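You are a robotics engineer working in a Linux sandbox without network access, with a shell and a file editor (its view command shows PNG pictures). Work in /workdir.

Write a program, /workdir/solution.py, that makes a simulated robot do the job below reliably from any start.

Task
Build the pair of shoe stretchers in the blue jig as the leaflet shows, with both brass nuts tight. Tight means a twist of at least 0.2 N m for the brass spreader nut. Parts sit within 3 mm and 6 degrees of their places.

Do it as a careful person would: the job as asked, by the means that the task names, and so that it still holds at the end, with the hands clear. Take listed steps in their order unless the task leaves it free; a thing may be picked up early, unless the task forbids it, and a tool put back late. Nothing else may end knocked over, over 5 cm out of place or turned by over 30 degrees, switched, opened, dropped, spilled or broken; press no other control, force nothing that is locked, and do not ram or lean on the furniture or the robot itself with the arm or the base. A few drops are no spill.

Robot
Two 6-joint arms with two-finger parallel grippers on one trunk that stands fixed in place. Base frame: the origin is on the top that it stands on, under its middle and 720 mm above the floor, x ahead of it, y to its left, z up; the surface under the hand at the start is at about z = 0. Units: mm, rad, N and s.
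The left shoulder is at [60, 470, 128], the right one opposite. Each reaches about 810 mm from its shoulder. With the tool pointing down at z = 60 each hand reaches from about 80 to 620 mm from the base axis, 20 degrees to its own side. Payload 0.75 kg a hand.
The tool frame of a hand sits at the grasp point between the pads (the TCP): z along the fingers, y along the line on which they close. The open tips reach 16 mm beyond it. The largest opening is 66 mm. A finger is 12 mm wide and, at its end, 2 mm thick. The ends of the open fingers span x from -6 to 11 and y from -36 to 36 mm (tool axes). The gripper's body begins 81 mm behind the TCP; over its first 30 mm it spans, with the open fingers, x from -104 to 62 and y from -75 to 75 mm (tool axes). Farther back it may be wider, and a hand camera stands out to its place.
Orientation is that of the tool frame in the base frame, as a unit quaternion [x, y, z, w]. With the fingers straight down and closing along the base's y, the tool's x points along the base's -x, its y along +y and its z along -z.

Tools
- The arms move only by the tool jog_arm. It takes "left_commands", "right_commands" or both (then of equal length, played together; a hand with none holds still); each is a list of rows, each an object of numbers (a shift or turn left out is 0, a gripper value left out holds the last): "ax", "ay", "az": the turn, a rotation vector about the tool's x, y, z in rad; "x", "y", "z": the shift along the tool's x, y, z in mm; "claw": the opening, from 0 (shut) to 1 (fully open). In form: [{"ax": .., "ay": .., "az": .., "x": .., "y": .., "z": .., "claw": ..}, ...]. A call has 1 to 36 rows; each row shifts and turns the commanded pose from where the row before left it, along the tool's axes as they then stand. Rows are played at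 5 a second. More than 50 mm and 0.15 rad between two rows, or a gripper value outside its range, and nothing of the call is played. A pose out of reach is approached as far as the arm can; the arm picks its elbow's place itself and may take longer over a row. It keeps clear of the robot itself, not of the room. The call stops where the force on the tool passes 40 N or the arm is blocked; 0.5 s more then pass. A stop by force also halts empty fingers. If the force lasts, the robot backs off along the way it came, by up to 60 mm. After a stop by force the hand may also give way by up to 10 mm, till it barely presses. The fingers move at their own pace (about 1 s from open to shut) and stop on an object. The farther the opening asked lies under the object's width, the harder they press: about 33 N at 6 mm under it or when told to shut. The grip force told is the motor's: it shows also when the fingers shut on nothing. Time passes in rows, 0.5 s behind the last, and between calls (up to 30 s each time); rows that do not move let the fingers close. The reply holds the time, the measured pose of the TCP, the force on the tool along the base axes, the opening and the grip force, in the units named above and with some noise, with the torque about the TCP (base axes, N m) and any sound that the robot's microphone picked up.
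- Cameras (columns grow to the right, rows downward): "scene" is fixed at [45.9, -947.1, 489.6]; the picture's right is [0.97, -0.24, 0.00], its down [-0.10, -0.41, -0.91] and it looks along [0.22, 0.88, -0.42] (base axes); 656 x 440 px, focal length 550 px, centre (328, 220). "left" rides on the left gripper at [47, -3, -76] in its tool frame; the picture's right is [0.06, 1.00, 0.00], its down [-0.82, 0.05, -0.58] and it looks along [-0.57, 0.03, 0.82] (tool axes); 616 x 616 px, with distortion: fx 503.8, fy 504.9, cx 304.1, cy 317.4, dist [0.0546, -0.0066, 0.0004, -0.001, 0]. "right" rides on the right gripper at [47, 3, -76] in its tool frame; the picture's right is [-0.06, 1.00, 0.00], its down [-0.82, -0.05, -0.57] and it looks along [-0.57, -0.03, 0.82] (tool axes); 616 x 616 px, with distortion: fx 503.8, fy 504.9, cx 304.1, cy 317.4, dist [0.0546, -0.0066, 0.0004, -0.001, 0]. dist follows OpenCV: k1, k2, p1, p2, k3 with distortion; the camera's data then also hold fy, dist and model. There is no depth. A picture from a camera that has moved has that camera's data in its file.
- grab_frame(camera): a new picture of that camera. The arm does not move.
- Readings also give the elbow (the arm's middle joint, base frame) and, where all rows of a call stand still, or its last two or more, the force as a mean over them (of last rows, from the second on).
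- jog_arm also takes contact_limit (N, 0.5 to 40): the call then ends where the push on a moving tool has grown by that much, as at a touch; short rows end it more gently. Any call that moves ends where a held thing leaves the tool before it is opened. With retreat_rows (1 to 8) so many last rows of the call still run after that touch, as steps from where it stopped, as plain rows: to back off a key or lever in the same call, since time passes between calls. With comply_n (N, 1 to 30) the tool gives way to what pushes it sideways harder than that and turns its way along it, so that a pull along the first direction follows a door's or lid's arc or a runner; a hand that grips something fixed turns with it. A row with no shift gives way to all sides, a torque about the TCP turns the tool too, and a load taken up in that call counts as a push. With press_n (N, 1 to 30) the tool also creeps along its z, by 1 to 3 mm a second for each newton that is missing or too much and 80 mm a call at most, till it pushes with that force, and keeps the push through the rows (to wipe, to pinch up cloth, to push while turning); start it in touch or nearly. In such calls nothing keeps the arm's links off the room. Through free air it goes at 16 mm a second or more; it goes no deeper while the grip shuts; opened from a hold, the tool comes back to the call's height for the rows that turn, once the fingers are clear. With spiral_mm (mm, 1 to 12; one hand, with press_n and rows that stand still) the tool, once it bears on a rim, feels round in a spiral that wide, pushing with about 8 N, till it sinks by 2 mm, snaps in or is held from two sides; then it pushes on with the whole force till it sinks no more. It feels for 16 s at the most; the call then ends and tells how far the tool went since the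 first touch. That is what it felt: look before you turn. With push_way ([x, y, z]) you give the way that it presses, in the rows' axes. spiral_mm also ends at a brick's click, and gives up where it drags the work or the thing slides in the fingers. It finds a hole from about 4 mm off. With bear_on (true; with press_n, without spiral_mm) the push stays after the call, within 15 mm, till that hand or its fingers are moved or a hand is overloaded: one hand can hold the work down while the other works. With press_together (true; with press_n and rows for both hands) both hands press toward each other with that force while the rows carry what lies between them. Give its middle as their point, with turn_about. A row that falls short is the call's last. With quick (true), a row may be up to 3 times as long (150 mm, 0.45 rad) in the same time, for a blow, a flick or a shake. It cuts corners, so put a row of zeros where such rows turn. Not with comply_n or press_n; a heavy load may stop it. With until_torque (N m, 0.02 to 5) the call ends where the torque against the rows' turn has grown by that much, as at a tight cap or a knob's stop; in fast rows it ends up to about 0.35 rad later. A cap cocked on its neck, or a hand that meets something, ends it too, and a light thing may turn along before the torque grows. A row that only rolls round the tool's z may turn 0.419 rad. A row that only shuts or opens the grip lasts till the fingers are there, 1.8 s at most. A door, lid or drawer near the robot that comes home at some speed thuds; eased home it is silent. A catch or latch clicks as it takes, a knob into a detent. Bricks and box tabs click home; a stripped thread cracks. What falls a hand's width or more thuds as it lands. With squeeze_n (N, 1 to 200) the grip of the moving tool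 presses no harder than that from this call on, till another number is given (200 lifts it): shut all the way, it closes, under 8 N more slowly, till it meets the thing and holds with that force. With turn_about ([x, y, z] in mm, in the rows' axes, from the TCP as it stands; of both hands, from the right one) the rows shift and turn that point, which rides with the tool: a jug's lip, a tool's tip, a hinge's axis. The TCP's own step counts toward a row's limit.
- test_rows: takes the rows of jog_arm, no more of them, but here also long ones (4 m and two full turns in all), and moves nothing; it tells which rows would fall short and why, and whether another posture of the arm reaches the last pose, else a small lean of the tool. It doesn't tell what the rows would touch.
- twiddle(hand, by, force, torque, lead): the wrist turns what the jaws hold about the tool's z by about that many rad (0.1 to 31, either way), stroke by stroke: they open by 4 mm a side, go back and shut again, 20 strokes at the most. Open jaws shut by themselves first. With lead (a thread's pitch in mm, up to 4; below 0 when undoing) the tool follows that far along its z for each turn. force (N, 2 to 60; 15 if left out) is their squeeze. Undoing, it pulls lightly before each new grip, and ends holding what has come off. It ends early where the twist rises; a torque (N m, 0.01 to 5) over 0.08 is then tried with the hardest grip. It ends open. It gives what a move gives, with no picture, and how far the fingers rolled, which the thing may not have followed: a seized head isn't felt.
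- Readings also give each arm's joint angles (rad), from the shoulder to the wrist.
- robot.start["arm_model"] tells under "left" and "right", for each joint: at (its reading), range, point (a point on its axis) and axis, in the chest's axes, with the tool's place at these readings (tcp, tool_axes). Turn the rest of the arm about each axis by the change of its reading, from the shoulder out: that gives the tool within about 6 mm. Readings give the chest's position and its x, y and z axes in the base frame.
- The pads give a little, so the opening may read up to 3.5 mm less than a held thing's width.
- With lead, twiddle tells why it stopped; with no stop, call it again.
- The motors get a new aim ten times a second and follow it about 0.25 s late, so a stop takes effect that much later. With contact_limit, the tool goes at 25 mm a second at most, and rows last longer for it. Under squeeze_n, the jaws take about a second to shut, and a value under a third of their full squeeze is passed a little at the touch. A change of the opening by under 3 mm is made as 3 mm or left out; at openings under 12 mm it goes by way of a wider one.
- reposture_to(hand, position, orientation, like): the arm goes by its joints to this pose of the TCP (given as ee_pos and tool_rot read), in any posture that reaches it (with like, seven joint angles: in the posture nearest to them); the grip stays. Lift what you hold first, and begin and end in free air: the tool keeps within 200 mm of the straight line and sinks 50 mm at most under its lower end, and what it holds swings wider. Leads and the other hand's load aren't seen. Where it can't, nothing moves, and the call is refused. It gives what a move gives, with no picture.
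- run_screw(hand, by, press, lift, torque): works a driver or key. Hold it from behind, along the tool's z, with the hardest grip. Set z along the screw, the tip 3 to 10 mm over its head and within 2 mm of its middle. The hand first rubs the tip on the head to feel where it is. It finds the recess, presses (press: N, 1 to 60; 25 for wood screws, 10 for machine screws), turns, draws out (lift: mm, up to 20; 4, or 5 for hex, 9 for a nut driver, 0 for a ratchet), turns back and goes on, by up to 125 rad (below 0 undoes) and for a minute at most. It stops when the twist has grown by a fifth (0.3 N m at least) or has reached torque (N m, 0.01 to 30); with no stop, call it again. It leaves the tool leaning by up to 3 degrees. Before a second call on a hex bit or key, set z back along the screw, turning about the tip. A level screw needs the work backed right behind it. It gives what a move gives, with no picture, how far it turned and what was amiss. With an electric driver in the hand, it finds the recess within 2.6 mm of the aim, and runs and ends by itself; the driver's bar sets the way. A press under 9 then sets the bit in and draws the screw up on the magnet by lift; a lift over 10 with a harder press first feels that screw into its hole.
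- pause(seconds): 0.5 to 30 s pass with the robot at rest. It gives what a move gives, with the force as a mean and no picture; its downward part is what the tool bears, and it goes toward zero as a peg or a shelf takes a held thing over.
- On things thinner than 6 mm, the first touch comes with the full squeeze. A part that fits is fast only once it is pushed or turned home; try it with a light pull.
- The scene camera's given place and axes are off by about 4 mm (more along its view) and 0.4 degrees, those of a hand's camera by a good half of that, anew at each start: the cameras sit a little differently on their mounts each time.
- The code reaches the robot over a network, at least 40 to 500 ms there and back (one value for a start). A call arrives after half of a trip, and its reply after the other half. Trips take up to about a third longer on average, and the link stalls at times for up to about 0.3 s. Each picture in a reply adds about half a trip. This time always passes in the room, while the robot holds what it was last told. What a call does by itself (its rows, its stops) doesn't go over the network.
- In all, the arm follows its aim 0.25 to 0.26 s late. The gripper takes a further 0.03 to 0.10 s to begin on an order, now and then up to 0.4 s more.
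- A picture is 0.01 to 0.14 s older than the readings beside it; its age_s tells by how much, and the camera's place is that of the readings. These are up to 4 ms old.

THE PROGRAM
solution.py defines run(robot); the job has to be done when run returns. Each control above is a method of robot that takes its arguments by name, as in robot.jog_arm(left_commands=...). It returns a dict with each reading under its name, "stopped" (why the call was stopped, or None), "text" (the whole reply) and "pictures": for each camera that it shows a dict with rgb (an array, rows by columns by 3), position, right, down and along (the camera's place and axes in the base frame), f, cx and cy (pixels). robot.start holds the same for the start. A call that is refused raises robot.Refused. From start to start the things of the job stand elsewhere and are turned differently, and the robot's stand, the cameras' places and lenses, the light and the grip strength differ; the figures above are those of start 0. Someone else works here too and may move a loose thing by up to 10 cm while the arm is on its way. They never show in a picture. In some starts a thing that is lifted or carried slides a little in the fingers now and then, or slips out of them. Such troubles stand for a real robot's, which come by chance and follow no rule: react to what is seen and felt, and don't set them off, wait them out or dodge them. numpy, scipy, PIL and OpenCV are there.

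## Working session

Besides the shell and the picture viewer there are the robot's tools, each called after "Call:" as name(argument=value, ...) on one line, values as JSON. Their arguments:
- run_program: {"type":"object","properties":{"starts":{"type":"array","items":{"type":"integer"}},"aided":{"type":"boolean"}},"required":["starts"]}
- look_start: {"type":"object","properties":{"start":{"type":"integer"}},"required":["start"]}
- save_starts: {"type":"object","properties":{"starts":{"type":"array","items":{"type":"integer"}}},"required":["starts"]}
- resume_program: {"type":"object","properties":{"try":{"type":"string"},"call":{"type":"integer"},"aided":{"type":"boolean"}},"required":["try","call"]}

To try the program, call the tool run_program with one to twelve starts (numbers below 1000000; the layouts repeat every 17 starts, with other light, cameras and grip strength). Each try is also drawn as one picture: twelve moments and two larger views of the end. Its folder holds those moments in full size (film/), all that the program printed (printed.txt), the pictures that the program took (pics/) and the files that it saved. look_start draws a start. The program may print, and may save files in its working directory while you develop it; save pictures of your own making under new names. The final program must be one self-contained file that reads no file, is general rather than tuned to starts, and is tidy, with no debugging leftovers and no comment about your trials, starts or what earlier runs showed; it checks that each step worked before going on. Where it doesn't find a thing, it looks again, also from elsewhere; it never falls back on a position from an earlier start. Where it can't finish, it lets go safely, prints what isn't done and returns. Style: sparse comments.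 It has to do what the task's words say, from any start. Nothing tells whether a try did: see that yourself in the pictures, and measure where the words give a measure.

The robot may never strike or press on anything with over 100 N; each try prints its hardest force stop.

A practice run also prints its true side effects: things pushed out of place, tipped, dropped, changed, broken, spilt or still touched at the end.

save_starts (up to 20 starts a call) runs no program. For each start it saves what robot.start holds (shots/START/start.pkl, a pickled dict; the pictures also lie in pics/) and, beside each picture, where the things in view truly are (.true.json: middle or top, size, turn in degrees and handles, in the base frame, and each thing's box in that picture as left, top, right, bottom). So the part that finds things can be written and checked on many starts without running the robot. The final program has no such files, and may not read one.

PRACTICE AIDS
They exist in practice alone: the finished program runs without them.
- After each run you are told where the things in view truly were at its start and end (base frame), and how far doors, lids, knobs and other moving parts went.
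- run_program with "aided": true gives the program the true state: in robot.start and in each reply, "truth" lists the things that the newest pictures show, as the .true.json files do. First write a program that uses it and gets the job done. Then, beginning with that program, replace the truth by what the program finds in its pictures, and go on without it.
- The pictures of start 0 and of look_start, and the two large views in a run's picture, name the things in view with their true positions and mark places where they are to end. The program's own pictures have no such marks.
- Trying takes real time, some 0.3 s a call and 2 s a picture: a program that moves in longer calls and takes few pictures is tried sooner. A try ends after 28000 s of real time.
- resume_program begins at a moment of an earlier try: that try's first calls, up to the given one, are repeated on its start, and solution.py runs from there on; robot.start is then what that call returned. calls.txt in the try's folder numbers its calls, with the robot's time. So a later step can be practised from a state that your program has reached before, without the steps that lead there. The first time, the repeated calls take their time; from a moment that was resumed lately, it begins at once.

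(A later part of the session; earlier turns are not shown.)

View /workdir/my/o.png

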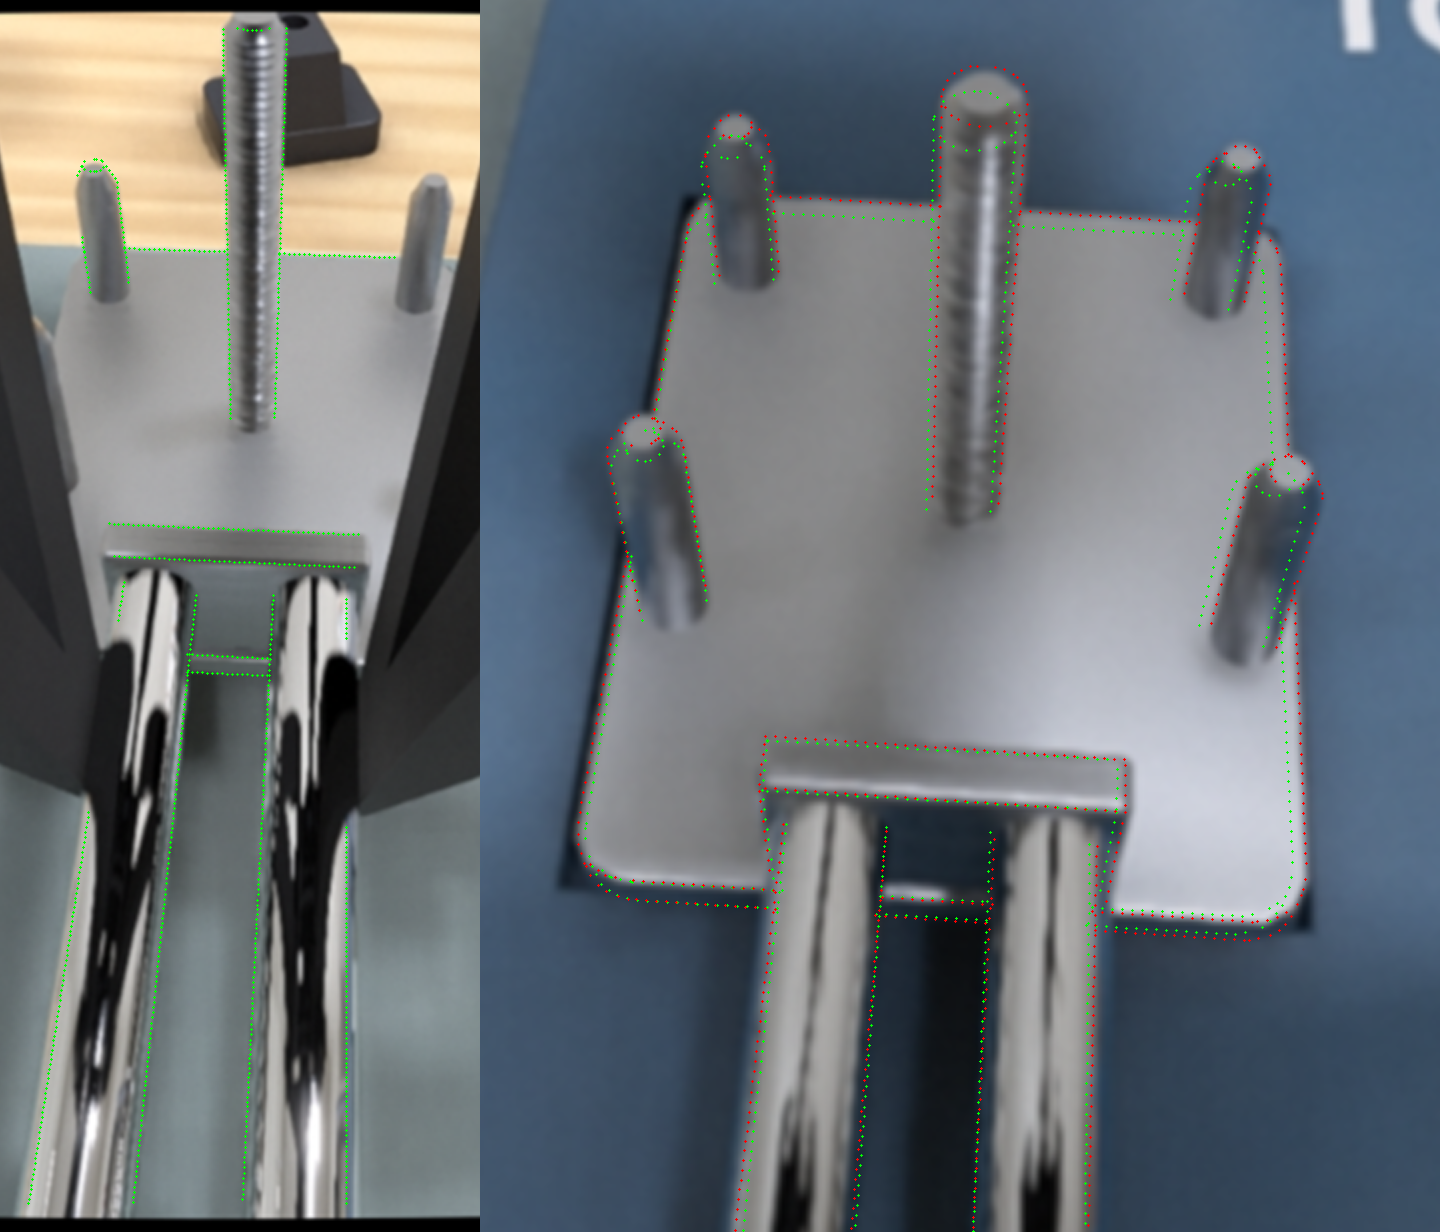

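```bash
cd /workdir; ls; ls my my/src runs; wc -l my/src/*.py
```

```text
my
pics
runs
shots
solution.py
start0
my:
__pycache__
a.png
an8.py
an8b.py
an9.py
b.png
build.sh
c.png
cal1.py
cal2.py
cal3.py
cal4.py
cal5.py
cams1.pkl
cams2.pkl
cams3.pkl
crop.py
dev.py
devrun.py
ed.py
fit_heel.py
fit_rest.py
fit_rest2.py
fit_spine.py
fric.py
fric2.py
heel.pkl
jigmean.npy
kin.py
lg.sh
mont.py
nut.pkl
o.png
o1.txt
o2.txt
off.py
ovs.py
parts0.pkl
parts0.py
parts10.pkl
parts13.pkl
parts15.pkl
parts5.pkl
parts6.pkl
parts7.pkl
parts9.pkl
replay.py
scenes0.png
scenes1.png
scenes2.png
seg.sh
shapefit.py
sheet.py
sol.py
spine.pkl
spine2.pkl
src
t1.py
t10.py
t11.py
t2.py
t3.py
t4.py
t5.py
t6.py
t7.py
t8.py
t9.py
toe.pkl
toe2.pkl
truth.py
vis0.py
wedge.pkl
xlib.py

my/src:
a_geometry.py
b_shapes.py
c_arm.py
d_vision.py
e_parts.py
f_cell.py
g_plan.py
h_job.py

runs:
002_start1
003_start0
004_start0
005_start1
005_start2
005_start3
005_start4
006_start3
006_start5
006_start7
007_start8
007_start9
008_start0
008_start1
008_start2
008_start3
009_start0
009_start1
010_start5
011_start0
011_start10
011_start13
011_start15
011_start4
011_start5
011_start6
011_start7
011_start9
012_start0
012_start6
012_start8
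013_start1
013_start2
014_start8
015_start1
015_start2
016_start8
017_start8
018_start0
018_start10
018_start3
018_start5
018_start6
018_start7
   79 my/src/a_geometry.py
  186 my/src/b_shapes.py
  217 my/src/c_arm.py
  248 my/src/d_vision.py
  240 my/src/e_parts.py
  191 my/src/f_cell.py
  120 my/src/g_plan.py
  379 my/src/h_job.py
 1660 total
```

```bash
cd /workdir/my; cat src/a_geometry.py src/b_shapes.py src/c_arm.py
```

```text
"""Builds the two shoe stretchers in the jig.

Each arm calibrates itself on the jig, finds the parts by fitting their outlines to its pictures, and sets
them in place in the leaflet's order. Lengths are in mm. The work frame has its origin on the table under the
middle of the jig, x toward the toe end and z up.
"""
import collections
import functools
import itertools

import cv2
import numpy as np
from scipy.spatial import ConvexHull
from scipy.spatial.transform import Rotation

cv2.setNumThreads(1)
X, Y, Z = np.eye(3)


def LOG(*a):
    pass


class Trouble(Exception):
    """A step went wrong and has to be tried again."""


# ---------------------------------------------------------------- poses

def make(position=(0, 0, 0), rotation=np.eye(3)):
    position, rotation = np.asarray(position, float), np.asarray(rotation, float)
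    pose = np.zeros(np.broadcast_shapes(position.shape[:-1], rotation.shape[:-2]) + (4, 4))
    pose[..., :3, :3], pose[..., :3, 3], pose[..., 3, 3] = rotation, position, 1
    return pose


def shift(x=0.0, y=0.0, z=0.0):
    return make((x, y, z))


def turn(axis, angle):
    angle = np.asarray(angle, float)[..., None, None]
    k = np.cross(np.eye(3), axis)
    return make(rotation=np.eye(3) + np.sin(angle) * k + (1 - np.cos(angle)) * (k @ k))


def inv(pose):
    back = np.swapaxes(pose[..., :3, :3], -1, -2)
    return make(-(back @ pose[..., :3, 3:])[..., 0], back)


def apply(pose, points):
    return points @ np.swapaxes(pose[..., :3, :3], -1, -2) + (pose[..., None, :3, 3] if pose.ndim > 2 else pose[:3, 3])


def exp6(twist):
    return make(twist[..., :3], Rotation.from_rotvec(twist[..., 3:]).as_matrix())


def log6(pose):
    return np.concatenate([pose[..., :3, 3], Rotation.from_matrix(pose[..., :3, :3]).as_rotvec()], -1)


def norm(v):
    return np.linalg.norm(v, axis=-1)


def unit(v):
    return v / norm(v)[..., None]


def stiffness(*sigmas):
    return np.diag(1 / np.array(sigmas, float) ** 2)


def degrees(start, stop, step):
    return np.radians(np.arange(start, stop + step / 2, step))


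# ---------------------------------------------------------------- shapes

def box(x0, x1, y0, y1):
    return np.array([[x0, y0], [x1, y0], [x1, y1], [x0, y1]], float)


def ring(x, y, radius, count=16):
    a = np.arange(count) * 2 * np.pi / count
    return np.c_[x + radius * np.cos(a), y + radius * np.sin(a)]


def rounded(x0, x1, y0, y1, radius):
    a = degrees(180, 270, 22.5)
    centres = box(x0 + radius, x1 - radius, y0 + radius, y1 - radius)
    return np.vstack([c + radius * np.c_[np.cos(a + k * np.pi / 2), np.sin(a + k * np.pi / 2)]
                      for k, c in enumerate(centres)])


def at(outline, *heights):
    return np.vstack([np.c_[outline, np.full(len(outline), float(z))] for z in heights])


def planes_of(points):
    return np.unique(np.round(ConvexHull(points).equations, 5), axis=0)


def outside(planes, points):
    """How far each point lies outside a convex solid, at least."""
    return (points @ planes[:, :3].T + planes[:, 3]).max(-1)


def skin(points, spacing):
    """Points spread over the hull of the given ones."""
    found = []
    for corners in points[ConvexHull(points).simplices]:
        n = int(norm(corners - np.roll(corners, 1, 0)).max() / spacing * 1.5) + 1
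        i, j = np.triu_indices(n + 1)
        found.append(np.c_[i, j - i, n - j] / n @ corners)
    found = np.vstack([points] + found)
    return found[np.unique(np.round(found / spacing), axis=0, return_index=True)[1]]


class Shape:
    """Convex solids together with the edges that can show in a picture."""

    def __init__(self):
        self.solids, self.corners, self.lines, self.holes = [], [], [], []

    def solid(self, points, sharp=50, drawn=True):
        hull = ConvexHull(points)
        self.solids.append(planes_of(points))
        self.corners.append(points[hull.vertices])
        normals = hull.equations[:, :3]
        for face, k in itertools.product(range(len(normals) if drawn else 0), range(3)):
            other, ends = hull.neighbors[face, k], points[np.delete(hull.simplices[face], k)]
            bend = normals[face] @ normals[other]
            if other > face and bend < 0.999999:
                self.line(*ends, normals[face], normals[other], bend < np.cos(np.radians(sharp)))
        return self

    def line(self, a, b, normal, other, sharp=True):
        stops = np.linspace(a, b, int(np.ceil(norm(b - a) / 12)) + 1)
        self.lines += [np.r_[p, q, normal, other, sharp] for p, q in zip(stops, stops[1:])]

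    def loop(self, points, normal):
        for a, b in zip(points, np.roll(points, -1, 0)):
            self.line(a, b, normal, normal)
        return self

    def bore(self, x, y, radius, dark=False):
        rim, planes = ring(x, y, radius), self.solids[0]
        upper = planes[planes[:, 2] > 0.05]
        top = (-(rim @ upper[:, :2].T + upper[:, 3]) / upper[:, 2]).min(1)
        if dark:
            self.holes += [(np.array([x, y, top.mean()]), Z, radius), (np.array([x, y, 0]), -Z, radius)]
        return self.loop(np.c_[rim, top], Z).loop(at(rim, 0), -Z)

    def edges(self):
        return np.array(self.lines)

    def hull(self):
        points = np.vstack(self.corners)
        return points[ConvexHull(points).vertices]

    def middle(self):
        return (self.hull.min(0) + self.hull.max(0)) / 2

    def radius(self):
        return norm(self.hull - self.middle).max()

    def surface(self):
        return np.vstack([skin(points, 3.0) for points in self.corners])

    def sparse(self):
        return skin(self.hull, 8.0)

    def envelope(self):
        ways = unit(np.array([v for v in itertools.product((-2, -1, 0, 1, 2), repeat=3) if np.gcd.reduce(v) == 1]))
        return np.c_[ways, -(ways @ self.hull.T).max(1)]

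    def hides(self, eye, points):
        hidden = np.zeros(len(points), bool)
        for planes in self.solids:
            a = planes[:, :3] @ eye + planes[:, 3] + 0.25
            b = points @ planes[:, :3].T + planes[:, 3] + 0.25
            t = a / np.where(a == b, 1e-9, a - b)
            enter = np.where((a > 0) & (b <= 0), t, 0).max(1)
            leave = np.where((a <= 0) & (b > 0), t, 1).min(1)
            hidden |= (enter < leave) & ~((a > 0) & (b > 0)).any(1)
        return hidden


def spine_shape():
    shape = Shape().solid(at(rounded(0.3, 57.7, -14.7, 14.7, 4.5), 0, 4))
    shape.solid(at(rounded(132.3, 205.7, -29.7, 29.7, 4.5), 0, 4))
    for x in (52.3, 133.3):
        shape.solid(at(box(x, x + 4.2, -13.5, 13.5), 3, 21))
    for y in (-8, 8):
        shape.solid(at(ring(y, 15.1, 3.9, 20), 55.5, 134.3)[:, [2, 0, 1]])
    for x, y, top in ((10, 0, 30), (35, 0, 30), (158, -25, 30), (158, 25, 30), (196, -23, 24), (196, 23, 24)):
        shape.solid(np.vstack([at(ring(x, y, 3), 3, top - 2.5), at(ring(x, y, 1.5), top + 0.3)]))
    return shape.solid(at(ring(170, 0, 3), 3, 56.8))


def toe_shape(hand):
    section = np.array([(0, 0), (.9, 0), (.97, .2), (1, .33), (.96, .58), (.86, .76), (.66, .93), (.45, .99), (0, 1)])
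    stations = ((0, 28.9, 33.4), (17.8, 32.5, 33.4), (44.1, 33, 33.3), (61.1, 30.65, 29.6), (76.7, 26.4, 24.5),
                (89.7, 20.2, 19.3), (100, 12, 14.2), (105.2, 3.7, 9.25))
    points = np.vstack([at(section * [hand * width, height], x)[:, [2, 0, 1]] for x, width, height in stations])
    return Shape().solid(points).bore(18, 15 * hand, 3.5, True).bore(56, 13 * hand, 3.5, True)


def heel_shape():
    a, points = degrees(-90, 90, 15), []
    for z, half, length, bend in ((0, 20.45, 52.2, 31.5), (5.3, 22.15, 54.7, 34.4), (23, 22, 54.8, 34.8),
                                  (37.5, 19.75, 52, 32.7), (42, 16.75, 48, 29.2)):
        back = np.c_[-bend - (length - bend) * np.cos(a), half * np.sin(a)]
        points.append(at(np.vstack([back, [[0, half], [0, -half]]]), z))
    return Shape().solid(np.vstack(points)).bore(-15.1, 0, 3.5, True).bore(-40.1, 0, 3.5, True)


def wedge_shape():
    shape = Shape().solid(at(rounded(-15, 15, -19.9, 19.9, 5), 18.2, 26.9))
    shape.solid(np.vstack([at(box(-15, 15, -6.5, 6.5), 0), at(box(-15, 15, -9.55, 9.55), 18.6)]))
    return shape.bore(0, 0, 3.6)


def nut_shape():
    return Shape().solid(at(ring(0, 0, 12.8, 32), 0, 11.9)).bore(0, 0, 3.1)


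TABLE, MAT, JIG_TOP, POCKET_FLOOR, STATION, TABLE_EDGE = 0.7, 11.0, 25.0, 21.0, 55.0, 525.0
JIG_RIM = rounded(-135, 135, -104.9, 104.9, 7.8)
JIG = Shape().solid(at(JIG_RIM, MAT, JIG_TOP), sharp=180)


def bench_shape():
    shape = Shape().solid(at(JIG_RIM, MAT, JIG_TOP), drawn=False).loop(at(JIG_RIM, JIG_TOP), Z)
    for y, (x0, x1, half) in itertools.product((-STATION, STATION), ((12.4, 88.95, 31.25), (-119.55, -59.1, 16.25))):
        rim = at(box(x0, x1, y - half, y + half), JIG_TOP)
        for a, b, wall in zip(rim, np.roll(rim, -1, 0), (Y, -X, -Y, X)):
            shape.line(a, b, wall, Z)
    return shape.loop(at(box(-146.4, 146.1, -416.6, 416.6), MAT - 0.25), Z)


BENCH = bench_shape()
PEGS = Shape().solid(at(ring(0, 365, 2.7, 8), MAT, 23)).solid(at(ring(75, 365, 2.7, 8), MAT, 23))
BOARD = at(box(-150, 150, -420, 420), -50, MAT)

MAX_OPENING, FINGERTIP, PAD_MIDDLE = 66.0, 16.0, 2.5
FINGER = np.vstack([at(box(-3.5, 8.5, 0, 2), 16), at(box(-25, 30, 1, 23), -44), at(box(-19, 24, 1, 25), -74)])
HAND_BODY = [at(box(-22, 27, -76, 76), -72, -98), at(box(25, 62, -14, 14), -63, -90),
             at(box(-108, -22, -23, 23), -80, -128), at(box(-32, 32, -42, 42), -95, -230)]


def fingers(opening):
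    return [(FINGER + Y * opening / 2) * [1, side, 1] for side in (-1, 1)]


# ---------------------------------------------------------------- arms

UPPER_ARM, FOREARM, HAND = np.array([59.55, 0, 300]), 300.0, 199.75
LOWEST = np.array([-2.95, -1.72, 0.42, -2.9, 0.3, -2.93])
HIGHEST = np.array([2.95, 1.15, 2.95, 2.9, 2.1, 2.93])
PLAY = np.array([5, 11.5, 9, 3, 1, 4.3]) / 1000
SWAY = np.array([10, 0, 0, 8, 0, 8]) / 1000
ROLL_LIMIT = 2.75
TRAVEL = np.array([2, 2, 1.5, 1, 1, 0.7])
DOWN = turn(Y, np.pi)
CALIBRATION_PRIOR = stiffness(*[0.04] * 6, 30, 30, 6, 0.008, 0.008, 0.06, *[2.5] * 3, *[0.005] * 3)
VIEW_NOISE = np.diag(np.array([0.3] * 3 + [0.001] * 3) ** 2)


def forward(q, side):
    """The tool's pose seen from the shoulder."""
    q = np.moveaxis(q, -1, 0)
    return (turn(Z, -side * q[0]) @ turn(Y, q[1]) @ make(UPPER_ARM) @ turn(Y, q[2]) @ shift(z=FOREARM)
            @ turn(Z, -side * q[3]) @ turn(Y, q[4]) @ shift(z=HAND) @ turn(Z, -side * q[5]))


def inverse(pose, side):
    wrist = pose[..., :3, 3] - HAND * pose[..., :3, 2]
    heading, upper = np.arctan2(wrist[..., 1], wrist[..., 0]), norm(UPPER_ARM)
    bend = np.arccos(np.clip((norm(wrist) ** 2 - upper ** 2 - FOREARM ** 2) / (2 * upper * FOREARM), -1, 1))
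    crook = np.arctan2(UPPER_ARM[0], UPPER_ARM[2])
    lean = (np.arctan2(norm(wrist[..., :2]), wrist[..., 2]) - crook
            - np.arctan2(FOREARM * np.sin(bend), upper + FOREARM * np.cos(bend)))
    m = inv(turn(Z, heading) @ turn(Y, lean + bend + crook)) @ pose
    return np.stack([-side * heading, lean, bend + crook, -side * np.arctan2(m[..., 1, 2], m[..., 0, 2]),
                     np.arccos(np.clip(m[..., 2, 2], -1, 1)), -side * np.arctan2(m[..., 2, 1], -m[..., 2, 0])], -1)


def way_in(tool):
    """The direction nearest to straight up along which the fingers can leave a part."""
    return unit(Z - tool[2, 1] * tool[:3, 1])


def camera_pose(picture):
    axes = np.array([picture['right'], picture['down'], picture['along']]).T
    return make(picture['position'], Rotation.from_matrix(axes).as_matrix())


class Arm:
    """One arm. Its joint offsets, its place and its camera's mount are learnt from pictures of the bench."""

    def __init__(self, robot, name):
        self.robot, self.name, self.side = robot, name, 1 if name == 'left' else -1
        reply = robot.pause(seconds=1)
        angles = np.delete(reply[name + '_joint angles'], 2)
        self.shoulder = np.array(reply[name + '_ee_pos']) - forward(angles, self.side)[:3, 3]
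        self.read(reply)
        self.sag, self.approaches = np.zeros(6), 0
        self.restart()
        self.base = make(self.shoulder)
        self.first = self.picture()
        self.mount = inv(self.base @ forward(self.q, self.side)) @ camera_pose(self.first)
        self.errors, self.spread, self.sightings = np.zeros(18), np.linalg.inv(CALIBRATION_PRIOR), []
        self.load, self.mat_tones, self.mat = None, [], np.zeros(3, np.float32)

    def read(self, reply):
        pose = forward(np.delete(reply[self.name + '_joint angles'], 2), self.side)
        pose[:3, 3] = reply[self.name + '_ee_pos'] - self.shoulder
        self.q, self.opening = inverse(pose, self.side), reply[self.name + '_gripper_width']
        self.twist = -pose[:3, 2] @ reply[self.name + '_moment']
        return reply

    def call(self, control, **arguments):
        return self.read(getattr(self.robot, control)(**arguments))

    def picture(self):
        return self.robot.grab_frame(camera=self.name)['pictures'][self.name]

    def joints_at(self, picture):
        return inverse(make(-self.shoulder) @ camera_pose(picture) @ inv(self.mount), self.side)

    @property
    def root(self):
        return self.base @ exp6(self.errors[6:12])

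    @property
    def eye(self):
        return self.mount @ exp6(self.errors[12:])

    def tool(self, q=None):
        return self.root @ forward((self.q if q is None else q) + self.errors[:6], self.side)

    def solve(self, pose):
        """Joint readings for tool poses, and how far they keep from the joints' limits."""
        q = inverse(inv(self.root) @ pose, self.side) - self.errors[:6]
        low, high = np.minimum(q, q + self.errors[:6]), np.maximum(q, q + self.errors[:6])
        return q, np.minimum(low - LOWEST, HIGHEST - high).min(-1)

    def camera_model(self, q):
        """Camera poses at these readings, and their change with each calibration value."""
        e = (self.errors + np.vstack([np.zeros(18), np.eye(18) * 1e-5]))
        poses = ((self.base @ exp6(e[:, 6:12])) @ forward(q[:, None] + e[:, :6], self.side)
                 @ (self.mount @ exp6(e[:, 12:])))
        change = log6((inv(poses[:, :1]) @ poses[:, 1:]).reshape(-1, 4, 4)).reshape(-1, 18, 6) / 1e-5
        return poses[:, 0], np.swapaxes(change, 1, 2)

    def doubt(self, cameras, jacobians):
        """The covariance of these camera poses, and how many pixels the bench may seem out of place from them."""
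        spread = jacobians @ self.spread @ np.swapaxes(jacobians, 1, 2) + VIEW_NOISE
        sigma = np.sqrt(np.diagonal(spread, axis1=1, axis2=2))
        angle = sigma[:, 3:5].max(1) + sigma[:, :3].max(1) / np.maximum(cameras[:, 2, 3] - MAT, 60)
        return spread, 2 * self.first['f'] * angle

    def learn(self, q, camera, information):
        weight = np.linalg.inv(np.linalg.inv(information + 1e-6 * np.eye(6)) + VIEW_NOISE)
        self.sightings.append((q, camera, weight))
        q, cameras, weights = map(np.array, zip(*self.sightings))
        trust = np.ones(len(q))
        for _ in range(4):
            poses, jacobian = self.camera_model(q)
            miss = log6(inv(poses) @ cameras)
            weighted = np.swapaxes(jacobian, 1, 2) @ weights * trust[:, None, None]
            self.spread = np.linalg.inv(CALIBRATION_PRIOR + (weighted @ jacobian).sum(0))
            step = self.spread @ (np.einsum('nij,nj->i', weighted, miss) - CALIBRATION_PRIOR @ self.errors)
            self.errors = self.errors + step
            miss -= jacobian @ step
            trust = 1 / (1 + np.einsum('ni,nij,nj->n', miss, weights, miss) / 25)

    def jog(self, rows, **options):
        return self.call('jog_arm', **{self.name + '_commands': rows}, **options)

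    def restart(self):
        self.command, self.aim, self.way = self.q.copy(), self.q.copy(), np.zeros(6)

    def follow(self, path, opening=None, gain=1.0, **options):
        """Go through joint readings, leading each joint by its sag and, the way it moves, by its friction's play.

        The sag is corrected by this share of what is missed at the end; with none, the hand may be touching.
        """
        run, rows = np.zeros(6), []
        for q in path:
            move = np.where(np.abs(q - self.aim) > 0.0008, q - self.aim, 0)
            self.way, run = np.where(move, np.sign(move), self.way), np.where(move * run < 0, 0, run) + move
            self.aim = self.aim + move
            command = self.aim + self.sag + self.way * PLAY
            for count in itertools.count(int(np.abs(move).max() / 0.2) + 1):
                poses = forward(np.linspace(self.command, command, count + 1), self.side)
                steps = log6(inv(poses[:-1]) @ poses[1:])
                if norm(steps[:, :3]).max() <= 45 and norm(steps[:, 3:]).max() <= 0.145:
                    break
            rows += [dict(zip(('x', 'y', 'z', 'ax', 'ay', 'az'), map(float, step))) for step in steps]
            self.command = command
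        if opening is not None:
            rows[0]['claw'] = float(np.clip(opening / MAX_OPENING, 0, 1))
        for first in range(0, len(rows), 36):
            reply = self.jog(rows[first:first + 36], **options)
            if reply['stopped'] or 'out of reach' in reply['text']:
                self.restart()
                raise Trouble(f'the {self.name} arm was stopped on its way')
        LOG('arrived', self.name, gain, self.lag.round(1), *(v.round(4).tolist() for v in (self.q, self.command - self.q, run)))
        if gain and norm(self.lag) > 16:
            raise Trouble(f'the {self.name} arm is held up by something')
        self.sag = self.sag + gain * np.clip(np.abs(run) / 0.008, 0, 1) * (self.aim - self.q)
        self.approaches *= gain < 1

    @property
    def lag(self):
        return (self.tool() - self.tool(self.aim))[:3, 3]

    def glide(self, target, step=12.0, **options):
        """Go in a straight line."""
        start = self.tool(self.aim)
        twist = log6(inv(start) @ target)
        count = int(max(norm(twist[:3]) / step, norm(twist[3:]) / 0.1)) + 1
        path, margin = self.solve(start @ exp6(np.linspace(0, twist, count + 1)[1:]))
        if margin.min() < -0.1 or np.abs(np.diff([self.aim, *path], axis=0)).max() > 1:
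            raise Trouble(f'the {self.name} arm cannot go that way')
        self.follow(path, **options)

    def settle(self, target, up, points, tolerance, depth=4.0, tries=5):
        """Come down onto a pose, always in the same way, till these points of the tool's frame are in place."""
        path = self.solve(make(np.outer((18, 18, 15, 12, 9, 6, 3, 0), up)) @ target)[0]
        path += np.outer((1, 1, 0.67, 0.33, 0, 0, 0, 0), SWAY)
        for _ in range(tries):
            self.follow(path, gain=1 / min(self.approaches + 1, 4))
            self.approaches += 1
            miss = apply(self.tool(), points) - apply(target, points)
            LOG('settle', self.approaches, miss.ravel())
            if norm(miss[:, :2]).max() < tolerance and abs(miss[0, 2]) < depth:
                break

    def lower(self, target, way=Z):
        """Go down gently to a pose, and a little on if the joints stick short of it. Tells what is left."""
        self.glide(target, 3, gain=0, contact_limit=16)
        if 2.5 < self.lag[2] < 5.5:
            self.glide(make(-2.5 * way) @ target, 1.3, gain=0, contact_limit=16)
        return self.tool()[2, 3] - target[2, 3]

    def relax(self):
        """Take the strain off the joints, so that the hand stays where it is when it lets go."""
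        self.aim, self.way = self.q.copy(), np.zeros(6)
        self.follow([self.aim], gain=0)

    def withdraw(self, distance=55):
        self.glide(make(distance * way_in(self.tool())) @ self.tool(self.aim), 7)

    def roll(self, angle):
        """Turn the hand about its own axis, clockwise as seen from behind."""
        count = int(abs(angle) / 0.4) + 1
        if self.jog([{'az': float(angle / count)}] * count)['stopped']:
            self.restart()
            raise Trouble(f'the {self.name} hand was stopped in a turn')
        self.command[5] -= self.side * angle
        self.aim[5] -= self.side * angle

    def room_to_roll(self, way):
        return ROLL_LIMIT + way * self.side * self.aim[5]

    def grip(self, opening):
        self.jog([{'claw': float(np.clip(opening / MAX_OPENING, 0, 1))}])
```

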